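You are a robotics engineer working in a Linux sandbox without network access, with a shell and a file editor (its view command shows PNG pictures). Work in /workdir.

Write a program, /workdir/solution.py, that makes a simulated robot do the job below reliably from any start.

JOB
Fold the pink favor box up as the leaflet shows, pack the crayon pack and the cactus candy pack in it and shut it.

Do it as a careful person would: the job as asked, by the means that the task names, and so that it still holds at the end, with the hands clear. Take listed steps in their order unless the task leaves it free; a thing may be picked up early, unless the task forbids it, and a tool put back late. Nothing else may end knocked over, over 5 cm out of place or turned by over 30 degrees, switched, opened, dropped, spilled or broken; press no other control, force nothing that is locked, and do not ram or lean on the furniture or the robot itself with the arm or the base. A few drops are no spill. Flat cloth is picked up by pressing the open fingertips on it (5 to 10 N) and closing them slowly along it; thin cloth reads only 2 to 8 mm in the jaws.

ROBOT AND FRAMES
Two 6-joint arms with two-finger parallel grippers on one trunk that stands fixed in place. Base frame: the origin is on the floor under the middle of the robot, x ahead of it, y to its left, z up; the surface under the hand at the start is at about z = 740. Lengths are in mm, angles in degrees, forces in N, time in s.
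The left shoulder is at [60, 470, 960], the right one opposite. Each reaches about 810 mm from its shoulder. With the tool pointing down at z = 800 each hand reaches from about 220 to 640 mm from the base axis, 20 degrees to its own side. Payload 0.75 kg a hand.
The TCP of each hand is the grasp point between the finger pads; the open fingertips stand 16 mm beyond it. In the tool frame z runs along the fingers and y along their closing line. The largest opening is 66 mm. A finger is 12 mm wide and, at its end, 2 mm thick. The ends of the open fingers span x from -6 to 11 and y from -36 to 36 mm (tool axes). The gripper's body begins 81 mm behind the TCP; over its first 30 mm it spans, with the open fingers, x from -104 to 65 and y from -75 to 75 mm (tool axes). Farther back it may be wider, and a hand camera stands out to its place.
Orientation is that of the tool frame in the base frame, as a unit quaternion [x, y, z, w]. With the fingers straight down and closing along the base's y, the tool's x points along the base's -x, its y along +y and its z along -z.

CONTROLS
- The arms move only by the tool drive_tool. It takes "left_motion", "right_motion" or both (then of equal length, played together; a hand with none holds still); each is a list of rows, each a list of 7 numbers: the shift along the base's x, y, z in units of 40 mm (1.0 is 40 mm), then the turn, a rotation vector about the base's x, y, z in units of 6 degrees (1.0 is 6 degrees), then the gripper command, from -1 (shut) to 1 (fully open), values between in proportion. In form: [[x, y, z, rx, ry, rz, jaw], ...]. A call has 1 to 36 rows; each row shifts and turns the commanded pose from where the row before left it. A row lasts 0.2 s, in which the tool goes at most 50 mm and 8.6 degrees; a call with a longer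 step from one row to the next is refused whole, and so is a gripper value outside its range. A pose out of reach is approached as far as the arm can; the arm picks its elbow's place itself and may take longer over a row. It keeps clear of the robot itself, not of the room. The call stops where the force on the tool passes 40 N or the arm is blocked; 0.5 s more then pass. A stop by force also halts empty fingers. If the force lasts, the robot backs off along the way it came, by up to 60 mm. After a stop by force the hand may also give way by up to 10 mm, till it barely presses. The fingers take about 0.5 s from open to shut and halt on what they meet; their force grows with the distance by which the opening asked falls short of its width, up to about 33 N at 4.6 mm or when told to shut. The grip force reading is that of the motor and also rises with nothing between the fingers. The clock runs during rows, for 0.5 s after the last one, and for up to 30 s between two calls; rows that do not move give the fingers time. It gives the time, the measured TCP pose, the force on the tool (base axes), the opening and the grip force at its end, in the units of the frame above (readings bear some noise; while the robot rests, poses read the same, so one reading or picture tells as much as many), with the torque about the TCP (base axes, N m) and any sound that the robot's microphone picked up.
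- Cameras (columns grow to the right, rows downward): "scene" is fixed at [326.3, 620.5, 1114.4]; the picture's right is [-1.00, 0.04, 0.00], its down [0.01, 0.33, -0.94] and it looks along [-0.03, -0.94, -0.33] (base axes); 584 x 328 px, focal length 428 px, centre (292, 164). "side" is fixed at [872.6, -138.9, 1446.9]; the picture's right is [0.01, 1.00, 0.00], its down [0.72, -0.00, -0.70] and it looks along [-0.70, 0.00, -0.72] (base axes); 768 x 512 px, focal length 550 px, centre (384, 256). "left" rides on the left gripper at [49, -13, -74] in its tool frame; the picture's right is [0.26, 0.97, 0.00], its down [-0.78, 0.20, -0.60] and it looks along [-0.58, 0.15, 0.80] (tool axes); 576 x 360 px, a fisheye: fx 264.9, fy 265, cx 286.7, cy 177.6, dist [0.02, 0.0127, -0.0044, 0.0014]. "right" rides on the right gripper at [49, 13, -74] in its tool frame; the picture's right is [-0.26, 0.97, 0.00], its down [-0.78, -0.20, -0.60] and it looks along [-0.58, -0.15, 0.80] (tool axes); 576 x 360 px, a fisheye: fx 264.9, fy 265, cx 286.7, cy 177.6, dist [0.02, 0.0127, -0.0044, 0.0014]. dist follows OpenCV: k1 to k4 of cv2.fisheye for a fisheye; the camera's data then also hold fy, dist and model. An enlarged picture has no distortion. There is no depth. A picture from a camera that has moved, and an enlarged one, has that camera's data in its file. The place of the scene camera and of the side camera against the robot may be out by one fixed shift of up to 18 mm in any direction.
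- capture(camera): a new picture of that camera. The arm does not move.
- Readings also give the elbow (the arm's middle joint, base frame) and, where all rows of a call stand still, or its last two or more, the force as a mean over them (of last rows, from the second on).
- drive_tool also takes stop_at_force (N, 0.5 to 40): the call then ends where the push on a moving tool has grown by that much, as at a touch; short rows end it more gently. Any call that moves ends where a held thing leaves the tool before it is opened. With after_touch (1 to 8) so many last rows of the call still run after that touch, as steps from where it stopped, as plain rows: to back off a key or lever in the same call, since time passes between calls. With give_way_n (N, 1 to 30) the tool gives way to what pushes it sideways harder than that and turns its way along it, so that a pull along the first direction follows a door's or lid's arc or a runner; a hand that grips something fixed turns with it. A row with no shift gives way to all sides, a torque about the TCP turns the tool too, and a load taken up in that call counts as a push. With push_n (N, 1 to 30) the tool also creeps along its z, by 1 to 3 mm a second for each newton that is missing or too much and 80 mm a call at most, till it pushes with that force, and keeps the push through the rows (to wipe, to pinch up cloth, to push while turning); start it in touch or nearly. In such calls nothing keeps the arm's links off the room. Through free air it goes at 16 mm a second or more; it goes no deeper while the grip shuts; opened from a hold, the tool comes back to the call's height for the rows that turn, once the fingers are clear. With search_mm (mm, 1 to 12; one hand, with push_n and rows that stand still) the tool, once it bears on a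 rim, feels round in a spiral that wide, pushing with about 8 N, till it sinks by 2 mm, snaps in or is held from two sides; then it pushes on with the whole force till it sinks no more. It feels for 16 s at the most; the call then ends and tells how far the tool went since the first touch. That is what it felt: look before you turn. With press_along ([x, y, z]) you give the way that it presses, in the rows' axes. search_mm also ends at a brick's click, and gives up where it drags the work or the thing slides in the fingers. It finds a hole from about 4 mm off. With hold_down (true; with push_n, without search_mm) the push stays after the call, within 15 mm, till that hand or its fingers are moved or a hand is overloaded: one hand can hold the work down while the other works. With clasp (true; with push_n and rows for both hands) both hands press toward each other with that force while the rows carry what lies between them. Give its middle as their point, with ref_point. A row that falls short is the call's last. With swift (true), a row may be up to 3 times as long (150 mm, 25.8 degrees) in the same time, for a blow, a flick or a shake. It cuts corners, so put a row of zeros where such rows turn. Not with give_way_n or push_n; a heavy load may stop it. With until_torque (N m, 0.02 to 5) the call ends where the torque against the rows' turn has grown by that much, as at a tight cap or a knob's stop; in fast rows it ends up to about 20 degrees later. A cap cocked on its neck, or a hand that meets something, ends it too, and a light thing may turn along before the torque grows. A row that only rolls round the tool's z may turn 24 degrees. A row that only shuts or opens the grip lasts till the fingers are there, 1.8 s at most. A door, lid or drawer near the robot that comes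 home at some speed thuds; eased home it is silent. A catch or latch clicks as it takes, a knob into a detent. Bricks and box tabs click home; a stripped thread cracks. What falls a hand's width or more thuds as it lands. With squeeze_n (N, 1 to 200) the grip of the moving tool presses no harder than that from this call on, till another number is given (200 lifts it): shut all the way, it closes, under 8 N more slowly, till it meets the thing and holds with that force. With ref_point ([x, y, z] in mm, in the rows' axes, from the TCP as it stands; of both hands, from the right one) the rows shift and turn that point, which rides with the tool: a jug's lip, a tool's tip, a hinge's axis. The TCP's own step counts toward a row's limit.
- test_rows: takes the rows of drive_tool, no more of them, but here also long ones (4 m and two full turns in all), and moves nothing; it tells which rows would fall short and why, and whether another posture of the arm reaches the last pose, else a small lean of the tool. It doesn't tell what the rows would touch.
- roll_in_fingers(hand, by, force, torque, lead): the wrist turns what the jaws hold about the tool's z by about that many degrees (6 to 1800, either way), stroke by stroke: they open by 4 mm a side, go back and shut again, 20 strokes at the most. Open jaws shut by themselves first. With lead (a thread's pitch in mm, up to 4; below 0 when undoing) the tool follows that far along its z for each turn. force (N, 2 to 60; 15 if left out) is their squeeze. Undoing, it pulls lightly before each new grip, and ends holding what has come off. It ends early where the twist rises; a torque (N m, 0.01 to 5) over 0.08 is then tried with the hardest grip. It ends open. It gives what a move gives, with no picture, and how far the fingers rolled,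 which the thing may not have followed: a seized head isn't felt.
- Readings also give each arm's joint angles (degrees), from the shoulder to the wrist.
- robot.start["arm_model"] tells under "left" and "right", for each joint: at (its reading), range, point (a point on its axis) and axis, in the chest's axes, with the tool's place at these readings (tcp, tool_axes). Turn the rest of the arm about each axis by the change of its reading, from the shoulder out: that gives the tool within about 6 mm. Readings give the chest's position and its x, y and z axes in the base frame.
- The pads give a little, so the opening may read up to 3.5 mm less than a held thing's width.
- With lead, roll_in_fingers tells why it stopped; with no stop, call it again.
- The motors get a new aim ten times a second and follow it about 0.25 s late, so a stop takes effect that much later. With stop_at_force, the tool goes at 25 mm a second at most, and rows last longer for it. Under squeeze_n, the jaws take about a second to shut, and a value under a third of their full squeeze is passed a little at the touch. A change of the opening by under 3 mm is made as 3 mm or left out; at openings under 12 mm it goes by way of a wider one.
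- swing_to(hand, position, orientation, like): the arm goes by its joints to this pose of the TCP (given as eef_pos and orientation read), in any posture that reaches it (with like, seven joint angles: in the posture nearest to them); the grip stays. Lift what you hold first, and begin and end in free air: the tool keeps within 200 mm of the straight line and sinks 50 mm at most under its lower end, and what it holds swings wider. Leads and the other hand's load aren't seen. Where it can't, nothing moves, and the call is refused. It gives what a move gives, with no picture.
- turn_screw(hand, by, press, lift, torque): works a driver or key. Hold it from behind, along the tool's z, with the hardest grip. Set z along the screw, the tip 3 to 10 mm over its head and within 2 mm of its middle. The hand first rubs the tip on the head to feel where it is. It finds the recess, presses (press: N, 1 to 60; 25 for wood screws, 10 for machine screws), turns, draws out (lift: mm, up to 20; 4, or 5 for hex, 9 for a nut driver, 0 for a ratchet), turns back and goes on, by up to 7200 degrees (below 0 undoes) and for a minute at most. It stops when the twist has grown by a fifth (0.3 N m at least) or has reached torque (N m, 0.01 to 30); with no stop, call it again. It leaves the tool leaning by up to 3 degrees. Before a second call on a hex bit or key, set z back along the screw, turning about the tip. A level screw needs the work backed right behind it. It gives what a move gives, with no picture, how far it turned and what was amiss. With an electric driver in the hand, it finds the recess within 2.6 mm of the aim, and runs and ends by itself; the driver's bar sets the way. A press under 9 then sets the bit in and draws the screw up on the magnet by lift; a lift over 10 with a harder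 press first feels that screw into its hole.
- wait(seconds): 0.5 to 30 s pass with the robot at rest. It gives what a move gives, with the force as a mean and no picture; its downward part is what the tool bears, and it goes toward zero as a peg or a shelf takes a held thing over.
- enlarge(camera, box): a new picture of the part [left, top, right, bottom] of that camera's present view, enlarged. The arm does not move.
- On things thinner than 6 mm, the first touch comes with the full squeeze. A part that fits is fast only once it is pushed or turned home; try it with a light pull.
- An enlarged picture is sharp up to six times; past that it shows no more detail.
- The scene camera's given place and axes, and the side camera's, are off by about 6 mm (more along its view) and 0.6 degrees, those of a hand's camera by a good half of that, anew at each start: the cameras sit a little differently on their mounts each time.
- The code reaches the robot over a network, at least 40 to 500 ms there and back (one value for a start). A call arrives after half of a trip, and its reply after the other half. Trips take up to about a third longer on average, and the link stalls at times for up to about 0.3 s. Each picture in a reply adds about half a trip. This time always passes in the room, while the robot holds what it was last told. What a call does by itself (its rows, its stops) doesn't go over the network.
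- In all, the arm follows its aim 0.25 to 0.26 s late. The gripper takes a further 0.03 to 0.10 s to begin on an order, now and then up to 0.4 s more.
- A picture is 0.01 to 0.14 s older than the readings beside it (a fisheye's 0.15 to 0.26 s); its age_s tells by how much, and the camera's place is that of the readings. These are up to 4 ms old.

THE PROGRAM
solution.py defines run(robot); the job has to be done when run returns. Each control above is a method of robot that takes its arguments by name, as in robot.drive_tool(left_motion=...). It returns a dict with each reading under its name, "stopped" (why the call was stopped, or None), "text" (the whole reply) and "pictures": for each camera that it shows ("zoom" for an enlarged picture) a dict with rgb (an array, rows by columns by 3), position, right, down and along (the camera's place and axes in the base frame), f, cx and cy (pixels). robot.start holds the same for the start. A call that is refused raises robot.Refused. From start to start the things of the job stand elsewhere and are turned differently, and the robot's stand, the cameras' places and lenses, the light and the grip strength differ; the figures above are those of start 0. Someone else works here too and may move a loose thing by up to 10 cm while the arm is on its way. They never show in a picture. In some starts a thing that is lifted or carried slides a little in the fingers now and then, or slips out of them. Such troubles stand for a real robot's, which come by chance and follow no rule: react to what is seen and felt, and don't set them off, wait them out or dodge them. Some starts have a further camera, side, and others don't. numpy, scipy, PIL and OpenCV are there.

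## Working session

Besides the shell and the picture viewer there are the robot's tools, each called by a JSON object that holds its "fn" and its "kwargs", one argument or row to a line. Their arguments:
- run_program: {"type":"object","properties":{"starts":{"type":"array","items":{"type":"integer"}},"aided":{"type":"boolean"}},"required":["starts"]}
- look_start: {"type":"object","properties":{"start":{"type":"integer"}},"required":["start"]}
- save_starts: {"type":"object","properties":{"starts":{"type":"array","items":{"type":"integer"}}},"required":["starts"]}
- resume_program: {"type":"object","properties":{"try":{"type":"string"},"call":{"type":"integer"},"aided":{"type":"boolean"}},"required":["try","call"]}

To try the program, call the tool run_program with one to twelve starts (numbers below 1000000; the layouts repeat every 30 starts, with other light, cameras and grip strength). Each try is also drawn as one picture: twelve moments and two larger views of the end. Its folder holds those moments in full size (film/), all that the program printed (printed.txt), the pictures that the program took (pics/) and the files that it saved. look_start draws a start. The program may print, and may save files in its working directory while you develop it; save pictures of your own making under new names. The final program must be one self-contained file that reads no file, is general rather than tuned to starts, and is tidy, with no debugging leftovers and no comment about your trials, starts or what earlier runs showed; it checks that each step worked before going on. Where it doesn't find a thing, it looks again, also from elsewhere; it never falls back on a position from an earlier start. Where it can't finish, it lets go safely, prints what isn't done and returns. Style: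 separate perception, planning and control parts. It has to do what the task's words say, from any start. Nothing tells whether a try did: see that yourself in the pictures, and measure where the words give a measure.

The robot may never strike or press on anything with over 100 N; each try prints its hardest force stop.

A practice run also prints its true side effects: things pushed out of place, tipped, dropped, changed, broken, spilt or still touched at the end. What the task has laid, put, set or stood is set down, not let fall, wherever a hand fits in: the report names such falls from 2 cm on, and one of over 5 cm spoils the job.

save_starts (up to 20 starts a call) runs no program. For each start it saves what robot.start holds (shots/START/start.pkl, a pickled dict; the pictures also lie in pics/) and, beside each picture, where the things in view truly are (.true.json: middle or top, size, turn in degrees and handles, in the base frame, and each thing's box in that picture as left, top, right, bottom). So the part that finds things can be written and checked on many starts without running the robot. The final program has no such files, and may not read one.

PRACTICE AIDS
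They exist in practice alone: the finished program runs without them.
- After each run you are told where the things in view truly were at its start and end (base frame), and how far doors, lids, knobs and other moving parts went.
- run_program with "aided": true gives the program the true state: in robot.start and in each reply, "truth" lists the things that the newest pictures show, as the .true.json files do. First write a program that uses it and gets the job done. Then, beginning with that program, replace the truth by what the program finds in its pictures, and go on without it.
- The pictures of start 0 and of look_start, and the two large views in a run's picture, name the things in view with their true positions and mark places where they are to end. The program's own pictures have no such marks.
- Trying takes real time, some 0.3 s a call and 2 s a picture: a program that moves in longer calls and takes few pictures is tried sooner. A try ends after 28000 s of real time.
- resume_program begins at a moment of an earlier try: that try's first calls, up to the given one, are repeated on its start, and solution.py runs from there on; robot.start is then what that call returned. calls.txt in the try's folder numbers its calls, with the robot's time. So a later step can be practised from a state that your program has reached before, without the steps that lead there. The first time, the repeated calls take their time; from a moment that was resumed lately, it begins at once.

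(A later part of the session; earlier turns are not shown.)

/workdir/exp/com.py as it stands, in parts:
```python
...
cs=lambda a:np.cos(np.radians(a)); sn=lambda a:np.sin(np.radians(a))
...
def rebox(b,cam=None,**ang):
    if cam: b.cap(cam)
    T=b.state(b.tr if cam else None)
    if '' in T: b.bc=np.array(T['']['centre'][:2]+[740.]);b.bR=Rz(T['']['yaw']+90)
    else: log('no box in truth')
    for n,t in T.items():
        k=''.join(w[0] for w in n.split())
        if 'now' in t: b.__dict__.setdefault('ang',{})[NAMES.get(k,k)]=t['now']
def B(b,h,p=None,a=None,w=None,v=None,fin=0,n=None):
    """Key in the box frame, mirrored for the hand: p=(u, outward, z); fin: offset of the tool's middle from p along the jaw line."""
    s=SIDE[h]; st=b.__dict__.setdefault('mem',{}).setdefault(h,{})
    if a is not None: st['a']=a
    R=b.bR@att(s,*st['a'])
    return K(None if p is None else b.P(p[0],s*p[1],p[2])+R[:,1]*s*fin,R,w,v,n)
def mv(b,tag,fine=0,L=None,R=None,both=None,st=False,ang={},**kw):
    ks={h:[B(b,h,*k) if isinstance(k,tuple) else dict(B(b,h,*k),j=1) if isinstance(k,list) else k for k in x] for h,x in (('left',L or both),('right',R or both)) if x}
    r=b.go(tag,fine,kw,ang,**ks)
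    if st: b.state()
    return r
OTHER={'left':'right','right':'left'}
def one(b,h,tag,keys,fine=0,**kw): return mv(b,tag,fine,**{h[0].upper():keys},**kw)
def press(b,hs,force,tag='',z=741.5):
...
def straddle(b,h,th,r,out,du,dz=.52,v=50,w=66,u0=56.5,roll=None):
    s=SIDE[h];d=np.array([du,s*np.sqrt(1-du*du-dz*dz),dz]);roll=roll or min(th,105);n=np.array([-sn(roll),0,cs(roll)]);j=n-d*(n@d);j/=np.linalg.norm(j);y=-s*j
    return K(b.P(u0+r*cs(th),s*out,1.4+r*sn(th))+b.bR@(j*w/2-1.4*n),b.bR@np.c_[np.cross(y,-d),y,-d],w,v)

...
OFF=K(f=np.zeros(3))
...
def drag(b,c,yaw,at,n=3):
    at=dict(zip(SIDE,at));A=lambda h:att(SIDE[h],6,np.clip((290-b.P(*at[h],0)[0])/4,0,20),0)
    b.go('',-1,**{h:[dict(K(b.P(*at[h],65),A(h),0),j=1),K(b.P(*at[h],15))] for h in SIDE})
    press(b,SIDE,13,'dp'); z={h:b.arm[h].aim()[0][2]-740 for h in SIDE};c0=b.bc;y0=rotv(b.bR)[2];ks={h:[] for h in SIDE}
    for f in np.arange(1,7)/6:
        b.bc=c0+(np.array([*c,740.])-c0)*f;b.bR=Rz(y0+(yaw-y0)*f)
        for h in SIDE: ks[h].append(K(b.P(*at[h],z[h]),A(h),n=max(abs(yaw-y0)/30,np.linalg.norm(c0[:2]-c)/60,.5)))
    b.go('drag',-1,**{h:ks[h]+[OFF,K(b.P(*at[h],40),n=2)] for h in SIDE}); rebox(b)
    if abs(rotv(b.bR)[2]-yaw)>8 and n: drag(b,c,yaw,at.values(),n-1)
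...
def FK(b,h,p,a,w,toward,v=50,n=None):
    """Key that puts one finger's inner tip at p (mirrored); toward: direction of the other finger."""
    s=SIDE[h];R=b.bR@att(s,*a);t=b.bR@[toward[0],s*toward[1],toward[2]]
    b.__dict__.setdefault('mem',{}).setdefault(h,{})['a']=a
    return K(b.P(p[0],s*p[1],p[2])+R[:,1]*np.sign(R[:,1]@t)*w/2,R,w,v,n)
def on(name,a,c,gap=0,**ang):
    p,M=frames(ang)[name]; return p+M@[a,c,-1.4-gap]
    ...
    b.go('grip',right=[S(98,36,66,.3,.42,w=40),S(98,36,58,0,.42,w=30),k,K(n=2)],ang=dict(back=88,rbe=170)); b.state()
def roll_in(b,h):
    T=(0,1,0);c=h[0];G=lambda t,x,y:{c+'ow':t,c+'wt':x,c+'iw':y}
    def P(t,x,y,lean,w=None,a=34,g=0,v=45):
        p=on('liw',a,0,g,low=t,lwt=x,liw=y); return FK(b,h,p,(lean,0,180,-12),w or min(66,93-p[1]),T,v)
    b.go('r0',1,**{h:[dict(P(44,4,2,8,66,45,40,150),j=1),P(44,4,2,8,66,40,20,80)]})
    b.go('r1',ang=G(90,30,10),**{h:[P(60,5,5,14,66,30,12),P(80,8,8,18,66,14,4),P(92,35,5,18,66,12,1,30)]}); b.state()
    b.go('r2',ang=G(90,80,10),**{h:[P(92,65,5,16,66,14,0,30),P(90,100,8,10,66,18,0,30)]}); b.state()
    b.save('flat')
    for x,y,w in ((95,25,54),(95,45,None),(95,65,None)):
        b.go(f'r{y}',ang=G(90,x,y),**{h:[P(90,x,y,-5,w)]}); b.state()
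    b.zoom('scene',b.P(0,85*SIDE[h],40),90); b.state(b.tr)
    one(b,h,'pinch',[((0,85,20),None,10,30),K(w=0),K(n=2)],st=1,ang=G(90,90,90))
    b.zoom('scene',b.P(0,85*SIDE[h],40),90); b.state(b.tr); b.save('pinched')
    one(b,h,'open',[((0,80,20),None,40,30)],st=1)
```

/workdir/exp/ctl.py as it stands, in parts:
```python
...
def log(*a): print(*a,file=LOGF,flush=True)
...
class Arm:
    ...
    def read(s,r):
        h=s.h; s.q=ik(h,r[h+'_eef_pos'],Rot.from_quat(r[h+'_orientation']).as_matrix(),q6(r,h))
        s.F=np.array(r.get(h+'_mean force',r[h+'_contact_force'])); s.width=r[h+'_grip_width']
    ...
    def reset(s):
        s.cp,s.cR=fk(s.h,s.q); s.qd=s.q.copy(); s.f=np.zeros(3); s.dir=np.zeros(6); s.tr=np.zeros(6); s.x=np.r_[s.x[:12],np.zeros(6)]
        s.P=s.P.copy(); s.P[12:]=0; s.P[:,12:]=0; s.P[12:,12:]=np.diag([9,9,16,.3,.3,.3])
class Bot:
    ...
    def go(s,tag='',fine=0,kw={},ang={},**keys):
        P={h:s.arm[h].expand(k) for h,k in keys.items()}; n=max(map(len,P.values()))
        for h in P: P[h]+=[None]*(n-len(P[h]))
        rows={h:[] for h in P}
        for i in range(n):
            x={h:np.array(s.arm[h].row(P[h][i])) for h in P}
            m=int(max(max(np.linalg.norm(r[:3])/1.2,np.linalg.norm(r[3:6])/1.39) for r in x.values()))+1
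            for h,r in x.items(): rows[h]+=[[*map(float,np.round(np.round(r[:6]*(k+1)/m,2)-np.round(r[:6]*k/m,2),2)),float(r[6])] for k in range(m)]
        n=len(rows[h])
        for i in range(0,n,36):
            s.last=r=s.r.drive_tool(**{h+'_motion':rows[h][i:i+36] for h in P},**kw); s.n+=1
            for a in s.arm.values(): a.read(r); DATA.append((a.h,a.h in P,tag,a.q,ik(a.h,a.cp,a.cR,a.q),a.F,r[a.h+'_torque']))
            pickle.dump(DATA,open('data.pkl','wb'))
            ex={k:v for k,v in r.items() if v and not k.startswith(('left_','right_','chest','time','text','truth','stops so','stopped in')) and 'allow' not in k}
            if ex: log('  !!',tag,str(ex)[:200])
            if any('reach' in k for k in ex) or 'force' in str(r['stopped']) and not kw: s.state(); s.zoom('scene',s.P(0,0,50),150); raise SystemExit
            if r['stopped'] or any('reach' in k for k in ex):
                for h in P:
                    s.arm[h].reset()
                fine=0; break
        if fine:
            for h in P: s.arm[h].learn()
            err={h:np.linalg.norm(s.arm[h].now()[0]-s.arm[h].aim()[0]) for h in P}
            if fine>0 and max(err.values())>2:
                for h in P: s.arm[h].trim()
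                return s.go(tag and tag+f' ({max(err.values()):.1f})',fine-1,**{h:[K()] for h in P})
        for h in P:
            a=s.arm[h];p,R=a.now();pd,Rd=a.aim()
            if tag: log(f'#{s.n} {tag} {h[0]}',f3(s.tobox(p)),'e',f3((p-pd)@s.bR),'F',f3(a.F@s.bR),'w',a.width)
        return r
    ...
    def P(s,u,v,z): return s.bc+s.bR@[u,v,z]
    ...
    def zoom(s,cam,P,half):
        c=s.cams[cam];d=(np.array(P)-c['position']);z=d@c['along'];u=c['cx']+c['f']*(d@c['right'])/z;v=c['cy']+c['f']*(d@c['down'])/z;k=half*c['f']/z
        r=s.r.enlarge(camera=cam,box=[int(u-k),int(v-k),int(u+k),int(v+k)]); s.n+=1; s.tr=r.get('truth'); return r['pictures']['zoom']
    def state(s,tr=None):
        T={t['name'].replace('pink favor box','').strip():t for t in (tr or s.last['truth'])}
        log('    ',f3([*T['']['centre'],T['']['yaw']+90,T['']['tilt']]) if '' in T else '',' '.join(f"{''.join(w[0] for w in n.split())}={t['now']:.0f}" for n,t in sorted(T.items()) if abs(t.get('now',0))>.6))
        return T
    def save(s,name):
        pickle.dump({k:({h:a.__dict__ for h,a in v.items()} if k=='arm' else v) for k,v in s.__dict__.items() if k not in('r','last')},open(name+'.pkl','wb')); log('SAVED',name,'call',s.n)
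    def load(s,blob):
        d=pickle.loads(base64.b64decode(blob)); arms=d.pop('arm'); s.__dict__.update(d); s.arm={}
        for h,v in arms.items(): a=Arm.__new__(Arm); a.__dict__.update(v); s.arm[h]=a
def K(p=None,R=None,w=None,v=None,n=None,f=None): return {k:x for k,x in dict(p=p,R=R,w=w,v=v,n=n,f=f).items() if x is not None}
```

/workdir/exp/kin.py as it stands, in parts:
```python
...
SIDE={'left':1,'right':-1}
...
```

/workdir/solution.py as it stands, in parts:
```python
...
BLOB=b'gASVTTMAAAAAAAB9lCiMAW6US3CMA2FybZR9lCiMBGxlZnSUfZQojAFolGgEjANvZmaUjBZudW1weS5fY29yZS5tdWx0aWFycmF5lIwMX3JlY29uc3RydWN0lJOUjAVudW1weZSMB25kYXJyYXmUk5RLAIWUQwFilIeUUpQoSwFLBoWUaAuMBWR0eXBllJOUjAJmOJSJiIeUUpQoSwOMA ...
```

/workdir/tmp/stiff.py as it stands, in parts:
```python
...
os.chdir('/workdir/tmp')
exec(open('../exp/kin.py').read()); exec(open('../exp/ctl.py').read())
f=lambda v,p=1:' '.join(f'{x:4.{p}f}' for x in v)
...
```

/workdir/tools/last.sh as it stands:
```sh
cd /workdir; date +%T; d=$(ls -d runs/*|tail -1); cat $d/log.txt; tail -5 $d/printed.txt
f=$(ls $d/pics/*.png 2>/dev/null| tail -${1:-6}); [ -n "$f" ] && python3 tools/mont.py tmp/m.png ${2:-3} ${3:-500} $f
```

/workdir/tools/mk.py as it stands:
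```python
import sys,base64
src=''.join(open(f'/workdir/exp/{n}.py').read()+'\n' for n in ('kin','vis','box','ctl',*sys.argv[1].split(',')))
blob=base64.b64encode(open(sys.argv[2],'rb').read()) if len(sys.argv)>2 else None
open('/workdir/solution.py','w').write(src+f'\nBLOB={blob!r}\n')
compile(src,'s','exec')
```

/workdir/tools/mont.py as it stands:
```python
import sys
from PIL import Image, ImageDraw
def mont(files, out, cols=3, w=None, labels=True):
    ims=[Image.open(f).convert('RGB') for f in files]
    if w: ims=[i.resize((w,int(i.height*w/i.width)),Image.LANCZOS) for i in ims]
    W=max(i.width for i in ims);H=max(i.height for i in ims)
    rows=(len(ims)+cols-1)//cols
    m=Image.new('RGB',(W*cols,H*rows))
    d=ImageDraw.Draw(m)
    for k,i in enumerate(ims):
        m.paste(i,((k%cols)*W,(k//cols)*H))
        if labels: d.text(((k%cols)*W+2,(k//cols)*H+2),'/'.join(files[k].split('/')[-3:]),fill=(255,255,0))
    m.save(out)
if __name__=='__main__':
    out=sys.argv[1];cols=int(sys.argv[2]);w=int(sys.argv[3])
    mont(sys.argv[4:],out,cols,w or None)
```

{"fn": "resume_program", "kwargs": {
  "try": "045_start19",
  "call": 112,
  "aided": true
}}

```text
start 19: the program ran to its end; ended at 284 s after 7 calls; force stops 0; side effects: favor box back is still touched; favor box right back ear is still touched; favor box left inner is still touched; picture: runs/046_start19/film.png
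truly, at the start (base frame, mm): pink favor box middle [346.0, -62.0, 741.0], turned -110.0 degrees; crayon pack middle [344.0, 274.0, 749.0], turned 87.0 degrees; pink favor box inside top [349.0, -63.0, 743.0], turned -110.0 degrees; cactus candy pack middle [588.0, -273.0, 750.0], turned 172.0 degrees; pink favor box left inner wall middle [408.0, 104.0, 741.0], turned to 0.0 degrees (shut 90.0, open 0.0); pink favor box left wall top middle [397.0, 76.0, 741.0], turned to 0.0 degrees (shut 90.0, open 0.0); pink favor box left outer wall middle [386.0, 47.0, 741.0], turned to -0.0 degrees (shut 90.0, open 0.0); pink favor box left front ear middle [307.0, 70.0, 741.0], turned to -0.0 degrees (shut 90.0, open 0.0); pink favor box left back ear middle [462.0, 12.0, 741.0], turned to 0.0 degrees (shut 90.0, open 0.0); pink favor box right outer wall middle [305.0, -170.0, 741.0], turned to -0.0 degrees (shut 90.0, open 0.0); pink favor box right wall top middle [294.0, -199.0, 741.0], turned to 0.0 degrees (shut 90.0, open 0.0); pink favor box right back ear middle [385.0, -194.0, 741.0], turned to 0.0 degrees (shut 90.0, open 0.0); pink favor box right inner wall middle [284.0, -228.0, 741.0], turned to 0.0 degrees (shut 90.0, open 0.0); pink favor box right front ear middle [230.0, -136.0, 741.0], turned to -0.0 degrees (shut 90.0, open 0.0); pink favor box back wall middle [425.0, -91.0, 741.0], turned to -0.0 degrees (shut 90.0, open 0.0); pink favor box front wall middle [267.0, -32.0, 741.0], turned to 0.0 degrees (shut 90.0, open 0.0)
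truly, at the end (base frame, mm): pink favor box middle [373.0, -5.0, 742.0], turned -91.0 degrees; crayon pack middle [344.0, 274.0, 749.0], turned 87.0 degrees; pink favor box inside top [377.0, -6.0, 743.0], turned -91.0 degrees; cactus candy pack middle [588.0, -273.0, 750.0], turned 172.0 degrees; pink favor box left inner wall middle [375.0, 62.0, 779.0], turned to 76.0 degrees (shut 90.0, open 0.0); pink favor box left wall top middle [375.0, 83.0, 798.0], turned to 66.4 degrees (shut 90.0, open 0.0); pink favor box left outer wall middle [375.0, 84.0, 769.0], turned to 87.0 degrees (shut 90.0, open 0.0); pink favor box right back ear middle [427.0, -67.0, 769.0], turned to 172.0 degrees (shut 90.0, open 0.0); pink favor box left front ear middle [340.0, 81.0, 771.0], turned to 88.9 degrees (shut 90.0, open 0.0); pink favor box left back ear middle [409.0, 79.0, 770.0], turned to 89.1 degrees (shut 90.0, open 0.0); pink favor box right lid wing middle [433.0, -104.0, 853.0], turned to 11.2 degrees (shut 90.0, open 0.0); pink favor box back wall middle [432.0, -7.0, 770.0], turned to 85.8 degrees (shut 90.0, open 0.0); pink favor box right outer wall middle [371.0, -121.0, 742.0], turned to 0.9 degrees (shut 90.0, open 0.0); pink favor box right front ear middle [336.0, -88.0, 771.0], turned to 92.5 degrees (shut 90.0, open 0.0); pink favor box left lid wing middle [441.0, 90.0, 853.0], turned to -1.4 degrees (shut 90.0, open 0.0); pink favor box right wall top middle [370.0, -152.0, 743.0], turned to 0.7 degrees (shut 90.0, open 0.0)
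truly, parts that move: pink favor box left inner wall turns from 90 (shut) to 0 (open) degrees: 0 at the start, 0 to 114.7 on the way, 76 at the end; pink favor box left wall top turns from 90 (shut) to 0 (open) degrees: 0 at the start, 0 to 98 on the way, 66.4 at the end; pink favor box left outer wall turns from 90 (shut) to 0 (open) degrees: -0 at the start, -0 to 90.6 on the way, 87 at the end; pink favor box left front ear turns from 90 (shut) to 0 (open) degrees: -0 at the start, -0 to 92.3 on the way, 88.9 at the end; pink favor box left back ear turns from 90 (shut) to 0 (open) degrees: 0 at the start, 0 to 92.7 on the way, 89.1 at the end; pink favor box right outer wall turns from 90 (shut) to 0 (open) degrees: -0 at the start, -0 to 1 on the way, 0.9 at the end; pink favor box right wall top turns from 90 (shut) to 0 (open) degrees: 0 at the start, 0 to 0.7 on the way, 0.7 at the end; pink favor box right back ear turns from 90 (shut) to 0 (open) degrees: 0 at the start, 0 to 172 on the way, 172 at the end
```

```bash
sh /workdir/tools/last.sh 2 2 584
```

```text
17:47:42
     372,-6,741,-1,0 bw=86 lbe=89 lfe=89 liw=12 llw=-1 low=89 lwt=98 rbe=172 rfe=93 rlw=11 rwt=1
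#113 p1 l -2,77,11 e -2,-1,4 F -7,8,4 w 33.1
     372,-6,741,-1,0 bw=86 fw=86 lbe=90 lfe=90 liw=57 low=89 lwt=98 rbe=172 rfe=92 rlw=11 rwt=1
  !! p2 {'stopped': 'stopped in row 4 (left hand): the held thing left the tool; the commanded pose is now the measured one'}
#114 p2 l -2,81,11 e 0,0,0 F -2,3,4 w 17.4
     372,-6,741,-1,0 bw=86 fw=82 lbe=93 lfe=92 liw=97 low=91 lwt=73 rbe=172 rfe=92 rlw=11 row=1 rwt=1
#115 p3 l 0,83,12 e 0,-1,4 F 6,-10,-5 w 9.0
     374,-8,742,-1,0 bw=86 fw=82 lbe=90 lfe=90 liw=111 low=90 lwt=69 rbe=172 rfe=92 rlw=11 row=1 rwt=1
     374,-8,742,-1,0 bw=86 fw=82 lbe=90 lfe=90 liw=111 low=90 lwt=69 rbe=172 rfe=92 rlw=11 row=1 rwt=1
SAVED pinched call 116
#117 p4 l 1,83,12 e 1,-1,4 F 8,-11,-6 w 9.0
     373,-6,742,-1,0 bw=86 lbe=90 lfe=90 liw=115 low=90 lwt=65 l=-1 rbe=172 rfe=92 rlw=11 row=1 rwt=1
#118 open l 2,78,24 e 2,-4,7 F -7,9,2 w 43.2
     373,-5,742,-1,0 bw=86 lbe=89 lfe=89 liw=76 llw=-1 low=87 lwt=66 rbe=172 rfe=92 rlw=11 row=1 rwt=1
     373,-5,742,-1,0 bw=86 lbe=89 lfe=89 liw=76 llw=-1 low=87 lwt=66 rbe=172 rfe=92 rlw=11 row=1 rwt=1
SAVED left call 119
```

View /workdir/tmp/m.png

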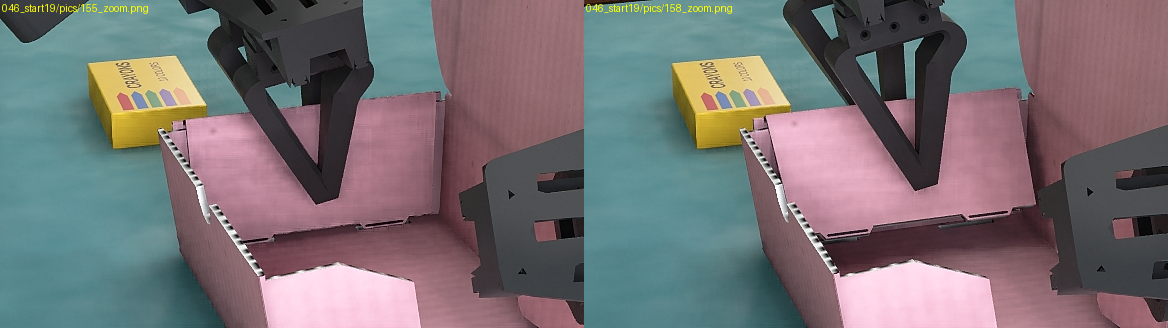

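```bash
cd /workdir
cat > exp/e30.py <<'E'
def run(robot):
    b=Bot(robot); b.load(BLOB); rebox(b,back=87,front=86,rlw=13,low=90,lwt=70,liw=110,lbe=90,rfe=90,lfe=90,rbe=172); h='left'
    def Q(u,v,z,lean,turn,pitch,w=66,sp=30):
        return FK(b,h,(u,v,z-3),(lean,0,turn,pitch),w,(-1,1,0),sp)
    b.go('light',kw=dict(squeeze_n=6),left=[K(n=2)]); b.state()
    b.go('slide',left=[Q(0,84,5,-7,180,-10,0)]); b.state()
    b.go('slide',left=[K(f=-18*Z,n=4)]); b.state()
    b.zoom('scene',b.P(-10,85*SIDE[h],25),70); b.state(b.tr); b.save('slid')
    b.go('open',kw=dict(squeeze_n=200),left=[OFF,Q(0,84,10,-7,180,-10,0),Q(0,60,14,-3,180,-10,45)]); b.state()
    b.zoom('scene',b.P(-10,85,25),70); b.state(b.tr); b.save('left')
E
python3 tools/mk.py com,e30 runs/046_start19/pinched.pkl
```

```text
(no output)
```

{"fn": "resume_program", "kwargs": {
  "try": "046_start19",
  "call": 116,
  "aided": true
}}

```text
start 19: the program ran to its end; ended at 288 s after 6 calls; force stops 0; side effects: favor box back is still touched; favor box right back ear is still touched; picture: runs/047_start19/film.png
truly, at the start (base frame, mm): pink favor box middle [346.0, -62.0, 741.0], turned -110.0 degrees; crayon pack middle [344.0, 274.0, 749.0], turned 87.0 degrees; pink favor box inside top [349.0, -63.0, 743.0], turned -110.0 degrees; cactus candy pack middle [588.0, -273.0, 750.0], turned 172.0 degrees; pink favor box left inner wall middle [408.0, 104.0, 741.0], turned to 0.0 degrees (shut 90.0, open 0.0); pink favor box left wall top middle [397.0, 76.0, 741.0], turned to 0.0 degrees (shut 90.0, open 0.0); pink favor box left outer wall middle [386.0, 47.0, 741.0], turned to -0.0 degrees (shut 90.0, open 0.0); pink favor box left front ear middle [307.0,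 70.0, 741.0], turned to -0.0 degrees (shut 90.0, open 0.0); pink favor box left back ear middle [462.0, 12.0, 741.0], turned to 0.0 degrees (shut 90.0, open 0.0); pink favor box right outer wall middle [305.0, -170.0, 741.0], turned to -0.0 degrees (shut 90.0, open 0.0); pink favor box right wall top middle [294.0, -199.0, 741.0], turned to 0.0 degrees (shut 90.0, open 0.0); pink favor box right back ear middle [385.0, -194.0, 741.0], turned to 0.0 degrees (shut 90.0, open 0.0); pink favor box right inner wall middle [284.0, -228.0, 741.0], turned to 0.0 degrees (shut 90.0, open 0.0); pink favor box right front ear middle [230.0, -136.0, 741.0], turned to -0.0 degrees (shut 90.0, open 0.0); pink favor box back wall middle [425.0, -91.0, 741.0], turned to -0.0 degrees (shut 90.0, open 0.0); pink favor box front wall middle [267.0, -32.0, 741.0], turned to 0.0 degrees (shut 90.0, open 0.0)
truly, at the end (base frame, mm): pink favor box middle [375.0, -7.0, 742.0], turned -91.0 degrees; crayon pack middle [344.0, 274.0, 749.0], turned 87.0 degrees; pink favor box inside top [379.0, -7.0, 743.0], turned -91.0 degrees; cactus candy pack middle [588.0, -273.0, 750.0], turned 172.0 degrees; pink favor box left inner wall middle [376.0, 74.0, 771.0], turned to 101.8 degrees (shut 90.0, open 0.0); pink favor box left outer wall middle [376.0, 81.0, 769.0], turned to 89.6 degrees (shut 90.0, open 0.0); pink favor box left wall top middle [376.0, 78.0, 798.0], turned to 77.2 degrees (shut 90.0, open 0.0); pink favor box right back ear middle [428.0, -68.0, 768.0], turned to 172.0 degrees (shut 90.0, open 0.0); pink favor box left back ear middle [409.0, 78.0, 769.0], turned to 89.5 degrees (shut 90.0, open 0.0); pink favor box left front ear middle [341.0, 79.0, 771.0], turned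 to 89.5 degrees (shut 90.0, open 0.0); pink favor box right lid wing middle [434.0, -105.0, 853.0], turned to 11.2 degrees (shut 90.0, open 0.0); pink favor box back wall middle [433.0, -8.0, 769.0], turned to 86.7 degrees (shut 90.0, open 0.0); pink favor box right outer wall middle [373.0, -123.0, 742.0], turned to 0.9 degrees (shut 90.0, open 0.0); pink favor box right front ear middle [339.0, -90.0, 770.0], turned to 92.5 degrees (shut 90.0, open 0.0); pink favor box left lid wing middle [441.0, 89.0, 853.0], turned to -1.4 degrees (shut 90.0, open 0.0); pink favor box right wall top middle [373.0, -154.0, 742.0], turned to 0.7 degrees (shut 90.0, open 0.0)
truly, parts that move: pink favor box left inner wall turns from 90 (shut) to 0 (open) degrees: 0 at the start, 0 to 111.4 on the way, 101.8 at the end; pink favor box left wall top turns from 90 (shut) to 0 (open) degrees: 0 at the start, 0 to 98 on the way, 77.2 at the end; pink favor box left outer wall turns from 90 (shut) to 0 (open) degrees: -0 at the start, -0 to 90.6 on the way, 89.6 at the end; pink favor box left front ear turns from 90 (shut) to 0 (open) degrees: -0 at the start, -0 to 92.3 on the way, 89.5 at the end; pink favor box left back ear turns from 90 (shut) to 0 (open) degrees: 0 at the start, 0 to 92.7 on the way, 89.5 at the end; pink favor box right outer wall turns from 90 (shut) to 0 (open) degrees: -0 at the start, -0 to 1 on the way, 0.9 at the end; pink favor box right wall top turns from 90 (shut) to 0 (open) degrees: 0 at the start, 0 to 0.7 on the way, 0.7 at the end; pink favor box right back ear turns from 90 (shut) to 0 (open) degrees: 0 at the start, 0 to 172 on the way, 172 at the end
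```

```bash
sh /workdir/tools/last.sh 2 2 584
```

```text
17:50:37
     374,-8,742,-1,0 bw=86 fw=82 lbe=90 lfe=90 liw=111 low=90 lwt=69 rbe=172 rfe=92 rlw=11 row=1 rwt=1
#117 light l -1,85,12 e 1,-1,4 F 5,-8,-5 w 9.6
     375,-8,742,-1,0 bw=86 fw=83 lbe=90 lfe=90 liw=111 low=90 lwt=69 rbe=172 rfe=92 rlw=11 row=1 rwt=1
#118 slide l 3,83,11 e 3,-1,9 F -11,16,9 w 9.6
     378,-10,741,-1,0 bw=87 fw=83 lbe=90 lfe=90 liw=109 low=90 lwt=71 rbe=172 rfe=92 rlw=11 row=1 rwt=1
#119 slide l 1,84,1 e 1,0,-1 F -1,3,9 w 10.1
     377,-8,742,-1,0 bw=87 fw=83 lbe=90 lfe=90 liw=104 low=90 lwt=76 rbe=172 rfe=92 rlw=11 row=1 rwt=1
     377,-8,742,-1,0 bw=87 fw=83 lbe=90 lfe=90 liw=104 low=90 lwt=76 rbe=172 rfe=92 rlw=11 row=1 rwt=1
SAVED slid call 120
#121 open l 2,79,17 e 2,-3,5 F 8,-11,-5 w 44.1
     375,-7,742,-1,0 bw=87 lbe=90 lfe=90 liw=102 llw=-1 low=90 lwt=77 rbe=172 rfe=92 rlw=11 row=1 rwt=1
     375,-7,742,-1,0 bw=87 lbe=90 lfe=90 liw=102 llw=-1 low=90 lwt=77 rbe=172 rfe=92 rlw=11 row=1 rwt=1
SAVED left call 122
```

```bash
cd /workdir
cat > exp/e31.py <<'E'
def run(robot):
    b=Bot(robot); b.load(BLOB); rebox(b,back=87,front=86,rlw=13,low=90,lwt=80,liw=100,lbe=90,rfe=90,lfe=90,rbe=172); h='left'
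    a=(0,0,90,-8)
    one(b,h,'top',[((0,82,75),None,45),((-10,80,75),a,0),((-10,80,66),)],1)
    press(b,[h],12,'press',z=798); b.state(); log(b.last.get('text','')[-300:])
    b.go('press',left=[K(f=-24*Z)]); b.state()
    one(b,h,'off',[OFF,((-10,80,80),)],st=1)
    S=lambda *a,**k:straddle(b,'right',*a,**k)
    b.go('rel',right=[OFF,S(90,36,58,0,.42,w=8,roll=90)]); k=S(90,36,58,0,.42,w=8,roll=90);k['w']=40
    b.go('rel',right=[k,K(n=1)]); b.state()
    b.go('out',right=[K(k['p']+b.bR@[0,-20,25],v=60),K(k['p']+b.bR@[0,-90,45],v=80)],ang=dict(rbe=92)); rebox(b)
    b.zoom('scene',b.P(0,0,50),150); b.state(b.tr); b.save('free')
E
python3 tools/mk.py com,e31 runs/047_start19/left.pkl;  python3 tools/dry.py
```

```text
top l:55,34,85,-6,55,-36 r.fing/lid=-1 r.fing/back=-1 r.fing/rbe=-1 r.fing/rlw=-0 r.rail/rlw=7
press l:55,35,86,-6,54,-35 r.fing/lid=-1 r.fing/back=-1 r.fing/rbe=-1 r.fing/rlw=-0 r.rail/rlw=7
press l:55,35,86,-6,54,-35 r.fing/lid=-1 r.fing/back=-1 r.fing/rbe=-1 r.fing/rlw=-0 r.rail/rlw=7
off l:55,33,85,-6,57,-36 r.fing/lid=-1 r.fing/back=-1 r.fing/rbe=-1 r.fing/rlw=-0 r.rail/rlw=7
rel r:30,45,103,104,49,-148 r.fing/lid=-1 r.fing/back=-1 r.fing/rbe=-1 r.fing/rlw=-0 r.rail/rlw=7
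```

{"fn": "resume_program", "kwargs": {
  "try": "047_start19",
  "call": 122,
  "aided": true
}}

```text
start 19: the program ran to its end; ended at 306 s after 10 calls; force stops 0; side effects: none; picture: runs/048_start19/film.png
truly, at the start (base frame, mm): pink favor box middle [346.0, -62.0, 741.0], turned -110.0 degrees; crayon pack middle [344.0, 274.0, 749.0], turned 87.0 degrees; pink favor box inside top [349.0, -63.0, 743.0], turned -110.0 degrees; cactus candy pack middle [588.0, -273.0, 750.0], turned 172.0 degrees; pink favor box left inner wall middle [408.0, 104.0, 741.0], turned to 0.0 degrees (shut 90.0, open 0.0); pink favor box left wall top middle [397.0, 76.0, 741.0], turned to 0.0 degrees (shut 90.0, open 0.0); pink favor box left outer wall middle [386.0, 47.0, 741.0], turned to -0.0 degrees (shut 90.0, open 0.0); pink favor box left front ear middle [307.0, 70.0, 741.0], turned to -0.0 degrees (shut 90.0, open 0.0); pink favor box left back ear middle [462.0, 12.0, 741.0], turned to 0.0 degrees (shut 90.0, open 0.0); pink favor box right outer wall middle [305.0, -170.0, 741.0], turned to -0.0 degrees (shut 90.0, open 0.0); pink favor box right wall top middle [294.0, -199.0, 741.0], turned to 0.0 degrees (shut 90.0, open 0.0); pink favor box right back ear middle [385.0, -194.0, 741.0], turned to 0.0 degrees (shut 90.0, open 0.0); pink favor box right inner wall middle [284.0, -228.0, 741.0], turned to 0.0 degrees (shut 90.0, open 0.0); pink favor box right front ear middle [230.0, -136.0, 741.0], turned to -0.0 degrees (shut 90.0, open 0.0); pink favor box back wall middle [425.0, -91.0, 741.0], turned to -0.0 degrees (shut 90.0, open 0.0); pink favor box front wall middle [267.0, -32.0, 741.0], turned to 0.0 degrees (shut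 90.0, open 0.0)
truly, at the end (base frame, mm): pink favor box middle [389.0, 8.0, 741.0], turned -94.0 degrees; crayon pack middle [344.0, 274.0, 749.0], turned 87.0 degrees; cactus candy pack middle [588.0, -273.0, 750.0], turned 172.0 degrees; pink favor box left wall top middle [395.0, 93.0, 797.0], turned to 89.7 degrees (shut 90.0, open 0.0); pink favor box right lid wing middle [441.0, -93.0, 853.0], turned to 9.5 degrees (shut 90.0, open 0.0); pink favor box left front ear middle [362.0, 95.0, 769.0], turned to 89.5 degrees (shut 90.0, open 0.0); pink favor box left inner wall middle [394.0, 89.0, 770.0], turned to 89.5 degrees (shut 90.0, open 0.0); pink favor box left outer wall middle [395.0, 96.0, 769.0], turned to 89.5 degrees (shut 90.0, open 0.0); pink favor box left lid wing middle [458.0, 100.0, 852.0], turned to -1.4 degrees (shut 90.0, open 0.0); pink favor box left back ear middle [428.0, 91.0, 769.0], turned to 89.5 degrees (shut 90.0, open 0.0); pink favor box front wall middle [331.0, 12.0, 769.0], turned to 87.8 degrees (shut 90.0, open 0.0); pink favor box lid middle [451.0, 4.0, 851.0], turned to -0.4 degrees (shut 90.0, open 0.0); pink favor box right back ear middle [417.0, -73.0, 769.0], turned to 103.6 degrees (shut 90.0, open 0.0); pink favor box back wall middle [447.0, 4.0, 769.0], turned to 87.3 degrees (shut 90.0, open 0.0); pink favor box right inner wall middle [377.0, -169.0, 743.0], turned to 0.2 degrees (shut 90.0, open 0.0); pink favor box right wall top middle [379.0, -139.0, 742.0], turned to 0.8 degrees (shut 90.0, open 0.0)
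truly, parts that move: pink favor box left inner wall turns from 90 (shut) to 0 (open) degrees: 0 at the start, 0 to 111.4 on the way, 89.5 at the end; pink favor box left wall top turns from 90 (shut) to 0 (open) degrees: 0 at the start, 0 to 98 on the way, 89.7 at the end; pink favor box left outer wall turns from 90 (shut) to 0 (open) degrees: -0 at the start, -0 to 90.6 on the way, 89.5 at the end; pink favor box left front ear turns from 90 (shut) to 0 (open) degrees: -0 at the start, -0 to 92.3 on the way, 89.5 at the end; pink favor box left back ear turns from 90 (shut) to 0 (open) degrees: 0 at the start, 0 to 92.7 on the way, 89.5 at the end; pink favor box right outer wall turns from 90 (shut) to 0 (open) degrees: -0 at the start, -0 to 1 on the way, 0.4 at the end; pink favor box right wall top turns from 90 (shut) to 0 (open) degrees: 0 at the start, 0 to 0.8 on the way, 0.8 at the end; pink favor box right back ear turns from 90 (shut) to 0 (open) degrees: 0 at the start, 0 to 172 on the way, 103.6 at the end
```

```bash
sh /workdir/tools/last.sh 1 1 584
```

```text
17:56:28
     375,-7,742,-1,0 bw=87 lbe=90 lfe=90 liw=102 llw=-1 low=90 lwt=77 rbe=172 rfe=92 rlw=11 row=1 rwt=1
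#124 top (5.6) l -9,80,68 e 1,0,2 F 7,-11,-3 w 0.0
  !! press {'heard': 'click, click'}
#125 press l -12,83,53 e -2,3,-5 F 2,-3,11 w 0.0
#126 press l -12,82,53 e -2,2,-1 F -5,6,12 w 0.0
     374,-7,742,-1,0 bw=87 lbe=90 lfe=90 liw=98 llw=-1 low=90 lwt=82 rbe=172 rfe=92 rlw=11 row=1 rwt=1
ht_finger_force: 32.9
right_joint angles: [28.6, 46.3, 0.0, 99.5, 95.5, 50.4, -141.0]
right_elbow: [286.9, -346.1, 1124.1]
left joints allow a turn about the tool's z of: [140.0, -210.0]
chest position: [-0.1, -0.3, 960.0]
chest axes: [[1.0, 0.0, 0.0002], [0.0, 1.0, 0.0001], [-0.0002, -0.0001, 1.0]]
#127 press l -12,83,52 e -2,3,-1 F 5,-9,23 w 0.0
     374,-7,742,-1,0 bw=87 lbe=90 lfe=90 liw=90 llw=-1 low=90 lwt=91 rbe=172 rfe=92 rlw=11 row=1 rwt=1
#128 off l -8,78,82 e 2,-2,2 F -1,-0,-7 w 0.0
     374,-7,741,-1,0 bw=87 lbe=90 lfe=90 liw=90 llw=-1 low=90 lwt=90 rbe=172 rfe=92 rlw=11 row=1 rwt=1
#129 rel r 64,-52,61 e 10,6,24 F 10,5,-8 w 7.2
#130 rel r 64,-52,63 e 10,6,26 F 9,4,-8 w 40.3
     389,8,741,-4,0 bw=87 lbe=90 lfe=90 liw=90 llw=-1 low=90 lwt=90 rbe=104 rfe=92 rlw=10
#131 out r 62,-139,110 e 8,9,27 F 10,4,-6 w 40.3
     389,8,741,-4,0 bw=87 fw=88 lbe=90 lfe=90 liw=90 llw=-1 low=90 lwt=90 rbe=104 rlw=10
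     389,8,741,-4,0 bw=87 fw=88 lbe=90 lfe=90 liw=90 llw=-1 low=90 lwt=90 rbe=104 rlw=10
SAVED free call 132
```

```bash
cd /workdir
python3 - <<'E'
s=open('exp/ctl.py').read()
s=s.replace('''                for h in P:
                    s.arm[h].reset()''','''                for h in SIDE:
                    s.arm[h].reset()''')
open('exp/ctl.py','w').write(s)
s=open('exp/com.py').read()
s=s[:s.index('def roll_in(')]+'''def roll_in(b,h):
    T=(0,1,0);c=h[0];G=lambda t,x,y:{c+'ow':t,c+'wt':x,c+'iw':y}
    Q=lambda v,z,lean,w=66,sp=40:FK(b,h,(0,v,z),(lean,0,180,-10),w,T,sp)
    P=lambda t,x,lean,a,g=0,sp=40:Q(*on('liw',a,0,g,low=t,lwt=x)[1:],lean,66,sp)
    b.go('r0',1,**{h:[dict(P(42,2,8,45,40,150),j=1),P(42,2,8,40,20,80)]})
    b.go('r1',ang=G(90,95,10),**{h:[P(60,5,14,30,12),P(80,8,17,15,4),P(90,35,17,14),P(90,70,12,15,0,30),Q(65,50,3,66,30)]}); b.state()
    b.go('r2',ang=G(90,95,55),**{h:[Q(62,36,-2,33),Q(62,9,-3,33)]}); b.state()
    b.go('p3',ang=G(90,90,90),**{h:[Q(85,10,-3,0),K(n=2)]}); b.state()
    if b.last.get('stopped'): b.go('p3',**{h:[Q(85,10,-3,0),K(n=2)]}); b.state()
    b.go('slide',kw=dict(squeeze_n=6),**{h:[K(n=2),Q(85,4,-3,0),K(f=-14*Z,n=3)]}); b.state()
    b.go('open',kw=dict(squeeze_n=200),**{h:[OFF,Q(65,8,-3,40),Q(65,75,-3,40,100)]}); b.state()
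def seat(b,h):
    one(b,h,'top',[((-10,82,75),(0,0,90,-8),0),((-10,82,66),)],1)
    press(b,[h],22,'press',z=798); b.state()
    one(b,h,'off',[OFF,((-10,82,80),)],st=1)
def scoop(b,h,lift,lower):
    a=(50,0,0);T=(0,-1,0);c=h[0]+'ow';P=lambda t,r=95,v=60,u=15:FK(b,h,(u,88.3+r*cs(t),max(6,1.4+r*sn(t))),a,66,T,v)
    b.go('s0',1,**{h:[dict(P(25,160,150),j=1),P(0,150,80)],OTHER[h]:lift}); b.state()
    b.go('s1',**{h:[P(0,92,60)]}); b.state()
    b.go('s1',**{OTHER[h]:lower}); b.state()
    ks=[P(15),P(30)];a=(45,0,0,-20);ks+=[P(50),P(70)];a=(45,0,0,-42);ks+=[P(90),P(100)]
    b.go('s3',ang={c:90},**{h:ks}); b.state()
    b.go('s4',ang={c:44},**{h:[P(80,v=90),P(55,v=90),P(45,150,120)]}); rebox(b)
'''
open('exp/com.py','w').write(s)
open('exp/e32.py','w').write('''def run(robot):
    b=Bot(robot); b.load(BLOB); rebox(b,back=87,front=87,rlw=10,low=90,lwt=90,liw=90,lbe=90,rfe=90,lfe=90,rbe=100)
    a=b.arm['right'];a.cp=a.cp+b.bR@[8,9,27]
    mv(b,'over',1,L=[((-10,85,85),(0,0,180,-10),40)],R=[[(20,200,90),(40,0,0),66]])
    one(b,'left','grip',[((-10,85,40),None,40,60),K(w=0),K(n=2)],st=1)
    W=lambda l,z=0:B(b,'left',(-10,88+40*sn(l)-3*cs(l),40*cs(l)+3*sn(l)+z),(l,0,180,-10),0,40)
    scoop(b,'right',[W(13,3)],[B(b,'left',(-10,85,40),(-6,0,180,-10),0,40),K(f=-15*Z)]); b.save('side')
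    one(b,'left','lean',[((-10,85,40),(7,0,180,-10))]); rebox(b)
    roll_in(b,'right')
    one(b,'left','rel',[OFF,K(w=40),((-10,85,90),),((-30,190,100),(10,0,130))]); rebox(b)
    seat(b,'right'); b.save('sides')
    b.zoom('scene',b.P(0,0,50),150); b.state(b.tr)
''')
E
python3 tools/mk.py com,e32 runs/048_start19/free.pkl;  python3 tools/dry.py
```

```text
grip l:52,35,90,-8,48,-129 l.fing/lwt=-0 l.fing/low=-0 l.fing/liw=-0
s0 r:17,30,126,90,42,-60 l:47,29,101,7,32,-146 l.fing/lwt=-0 l.fing/low=-0 l.fing/liw=1
s1 r:25,32,121,95,38,-55 l.fing/low=1 l.fing/lwt=1
s1 l:54,38,84,-12,55,-126 l.fing/liw=-1 l.fing/low=-1 l.fing/lwt=-1
s3 r:53,23,122,-176,18,-146 r.jump=-353 r.J4=0 r.fing/riw=-1 l.fing/liw=-1 r.sing=6
s4 r:38,10,142,159,27,-132 r.jump=-357 r.J4=0 l.fing/liw=-1 r.fing/riw=-0 l.fing/lwt=-0
lean l:50,32,95,-2,39,-136 l.fing/low=-1 l.fing/liw=-1 l.fing/lwt=-1
r0 r:41,19,118,-1,27,-136 r.fing/riw=-1 l.fing/low=-1 l.fing/lwt=-0 l.fing/liw=0
r1 r:52,34,92,-7,44,-121 l.fing/low=-1 r.fing/riw=-0 l.fing/lwt=-0 l.fing/liw=0
r2 r:55,44,81,-11,50,-116 l.fing/low=-1 l.fing/lwt=-0 l.fing/liw=0
p3 r:55,43,83,-11,49,-116 r.fing/row=-1 r.fing/riw=-1 r.fing/rbe=-1 l.fing/low=-1 r.fing/rwt=-0
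slide r:55,43,83,-11,49,-116 r.fing/row=-1 r.fing/rbe=-1 r.fing/riw=-1 l.fing/low=-1 r.fing/rwt=-0
open r:55,36,81,-10,58,-118 r.fing/row=-1 r.fing/rbe=-1 r.fing/riw=-1 l.fing/low=-1 l.fing/lwt=-0
rel l:36,16,109,13,48,-109 l.fing/low=-1 l.fing/lwt=-0 l.fing/liw=0
```

```bash
cd /workdir; python3 - <<'E'
s=open('exp/com.py').read()
s=s.replace("ks=[P(15),P(30)];a=(45,0,0,-20);ks+=[P(50),P(70)];a=(45,0,0,-42);ks+=[P(90),P(100)]","ks=[P(t) for t in (15,30,50,70,85,98)]").replace("v=60,u=15:FK","v=60,u=-5:FK")
open('exp/com.py','w').write(s)
E
python3 tools/mk.py com,e32 runs/048_start19/free.pkl;  python3 tools/dry.py | sed 's/ [lr]\.fing[^ ]*//g' | grep '^s\|^r0'
```

```text
s0 r:18,29,130,94,41,-64 l:47,29,101,7,32,-146
s1 r:27,31,125,99,38,-59
s1 l:54,38,84,-12,55,-126
s3 r:40,24,109,81,30,-23
s4 r:25,13,126,79,40,-35
r0 r:41,19,118,-1,27,-136
slide r:55,43,83,-11,49,-116
```

{"fn": "resume_program", "kwargs": {
  "try": "048_start19",
  "call": 132,
  "aided": true
}}

```text
start 19: the program ran to its end; ended at 346 s after 15 calls; force stops 1, the hardest at 40 N; side effects: favor box left side is still touched; favor box left inner is still touched; favor box right inner is still touched; picture: runs/049_start19/film.png
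truly, at the start (base frame, mm): pink favor box middle [346.0, -62.0, 741.0], turned -110.0 degrees; crayon pack middle [344.0, 274.0, 749.0], turned 87.0 degrees; pink favor box inside top [349.0, -63.0, 743.0], turned -110.0 degrees; cactus candy pack middle [588.0, -273.0, 750.0], turned 172.0 degrees; pink favor box left inner wall middle [408.0, 104.0, 741.0], turned to 0.0 degrees (shut 90.0, open 0.0); pink favor box left wall top middle [397.0, 76.0, 741.0], turned to 0.0 degrees (shut 90.0, open 0.0); pink favor box left outer wall middle [386.0, 47.0, 741.0], turned to -0.0 degrees (shut 90.0, open 0.0); pink favor box left front ear middle [307.0, 70.0, 741.0], turned to -0.0 degrees (shut 90.0, open 0.0); pink favor box left back ear middle [462.0, 12.0, 741.0], turned to 0.0 degrees (shut 90.0, open 0.0); pink favor box right outer wall middle [305.0, -170.0, 741.0], turned to -0.0 degrees (shut 90.0, open 0.0); pink favor box right wall top middle [294.0, -199.0, 741.0], turned to 0.0 degrees (shut 90.0, open 0.0); pink favor box right back ear middle [385.0, -194.0, 741.0], turned to 0.0 degrees (shut 90.0, open 0.0); pink favor box right inner wall middle [284.0, -228.0, 741.0], turned to 0.0 degrees (shut 90.0, open 0.0); pink favor box right front ear middle [230.0, -136.0, 741.0], turned to -0.0 degrees (shut 90.0, open 0.0); pink favor box back wall middle [425.0, -91.0, 741.0], turned to -0.0 degrees (shut 90.0, open 0.0); pink favor box front wall middle [267.0, -32.0, 741.0], turned to 0.0 degrees (shut 90.0, open 0.0)
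truly, at the end (base frame, mm): pink favor box middle [398.0, 29.0, 741.0], turned -90.0 degrees; crayon pack middle [344.0, 274.0, 749.0], turned 87.0 degrees; pink favor box inside top [402.0, 29.0, 743.0], turned -90.0 degrees; cactus candy pack middle [588.0, -273.0, 750.0], turned 172.0 degrees; pink favor box left wall top middle [398.0, 114.0, 797.0], turned to 90.2 degrees (shut 90.0, open 0.0); pink favor box right wall top middle [398.0, -56.0, 800.0], turned to 23.4 degrees (shut 90.0, open 0.0); pink favor box left outer wall middle [398.0, 118.0, 769.0], turned to 89.8 degrees (shut 90.0, open 0.0); pink favor box left inner wall middle [398.0, 111.0, 769.0], turned to 90.3 degrees (shut 90.0, open 0.0); pink favor box right inner wall middle [398.0, -42.0, 826.0], turned to 4.2 degrees (shut 90.0, open 0.0); pink favor box right outer wall middle [398.0, -58.0, 769.0], turned to 91.2 degrees (shut 90.0, open 0.0); pink favor box left back ear middle [430.0, 115.0, 769.0], turned to 89.5 degrees (shut 90.0, open 0.0); pink favor box right front ear middle [364.0, -46.0, 769.0], turned to 113.0 degrees (shut 90.0, open 0.0); pink favor box right back ear middle [433.0, -45.0, 769.0], turned to 114.0 degrees (shut 90.0, open 0.0); pink favor box right lid wing middle [457.0, -67.0, 853.0], turned to 9.5 degrees (shut 90.0, open 0.0); pink favor box left lid wing middle [460.0, 127.0, 852.0], turned to -1.4 degrees (shut 90.0, open 0.0); pink favor box front wall middle [340.0, 29.0, 769.0], turned to 87.8 degrees (shut 90.0, open 0.0)
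truly, parts that move: pink favor box left inner wall turns from 90 (shut) to 0 (open) degrees: 0 at the start, 0 to 101.8 on the way, 90.3 at the end; pink favor box left wall top turns from 90 (shut) to 0 (open) degrees: 0 at the start, 0 to 91 on the way, 90.2 at the end; pink favor box left outer wall turns from 90 (shut) to 0 (open) degrees: -0 at the start, -0 to 90.5 on the way, 89.8 at the end; pink favor box left front ear turns from 90 (shut) to 0 (open) degrees: -0 at the start, -0 to 90 on the way, 89.5 at the end; pink favor box left back ear turns from 90 (shut) to 0 (open) degrees: 0 at the start, 0 to 90 on the way, 89.5 at the end; pink favor box right outer wall turns from 90 (shut) to 0 (open) degrees: -0 at the start, -0 to 91.3 on the way, 91.2 at the end; pink favor box right wall top turns from 90 (shut) to 0 (open) degrees: 0 at the start, 0 to 23.4 on the way, 23.4 at the end; pink favor box right back ear turns from 90 (shut) to 0 (open) degrees: 0 at the start, 0 to 172 on the way, 114 at the end
```

```bash
sh /workdir/tools/last.sh 1 1 584
```

```text
18:10:55
     389,8,741,-4,0 bw=87 fw=88 lbe=90 lfe=90 liw=90 llw=-1 low=90 lwt=90 rbe=104 rlw=10
#134 over (3.4) l -9,84,88 e 1,-1,3 F -7,8,-0 w 40.9
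#134 over (3.4) r 20,-201,89 e 0,-1,-1 F -7,-3,2 w 65.2
#135 grip l -9,84,42 e 1,-1,2 F 4,-4,10 w 8.7
     389,9,741,-4,0 bw=87 fw=88 lbe=90 lfe=90 liw=91 llw=-1 low=90 lwt=90 rlw=10 rwt=1
#137 s0 (2.7) r 7,-220,27 e 12,-3,-4 F -7,-2,6 w 65.2
#137 s0 (2.7) l -10,94,43 e -0,-0,0 F -4,5,2 w 8.7
     384,12,760,-6,12 bw=87 fw=88 lbe=90 lfe=90 liw=91 llw=-1 low=90 lwt=90 rwt=1
#138 s1 r 4,-163,29 e 9,-4,-2 F -6,-6,5 w 65.0
     386,13,761,-6,13 bw=87 fw=88 lbe=90 lfe=90 liw=90 llw=-1 low=90 lwt=90 rbe=103 riw=10 row=13 rwt=17
#139 s1 l -10,85,41 e 0,0,1 F 1,3,13 w 9.0
     390,10,741,-3,0 fw=88 lbe=90 lfe=90 liw=90 llw=-1 low=90 lwt=90 rbe=103 rfe=92 riw=10 row=38 rwt=17
#140 s3 r -1,-57,120 e 4,-3,-1 F -7,-9,3 w 65.2
     390,10,741,-3,0 fw=88 lbe=90 lfe=90 liw=90 llw=-1 low=90 lwt=90 riw=8 rlw=10 row=85 rwt=14
#141 s4 r -2,-173,135 e 3,0,2 F 7,6,-6 w 65.2
     390,10,741,-3,0 bw=87 fw=88 lbe=90 lfe=90 liw=90 llw=-1 low=90 lwt=90 riw=4 rlw=10 rwt=8
SAVED side call 141
#142 lean l -10,89,42 e -0,4,2 F 9,-7,6 w 8.7
     388,12,751,-3,6 bw=87 fw=88 lbe=90 lfe=90 liw=90 llw=-1 low=90 lwt=90 riw=4 rlw=10 rwt=8
#144 r0 (3.7) r -2,-209,52 e -3,1,1 F 8,6,-4 w 65.2
#145 r1 r 8,-110,53 e 7,-13,5 F -10,-24,10 w 64.1
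     392,21,741,-2,0 lbe=90 lfe=90 liw=91 llw=-1 low=90 lwt=88 rbe=115 rfe=114 riw=4 rlw=10 row=91 rwt=20
  !! r2 {'stopped': 'stopped in row 6 (right hand): the force on the tool passed its limit at 40 N (the readings are from after the stop); the commanded pose is now the measured one'}
     398,29,741,0,0 lbe=90 lfe=90 liw=90 llw=-1 low=90 lwt=90 rbe=115 rfe=114 riw=4 rlw=10 row=91 rwt=23
```

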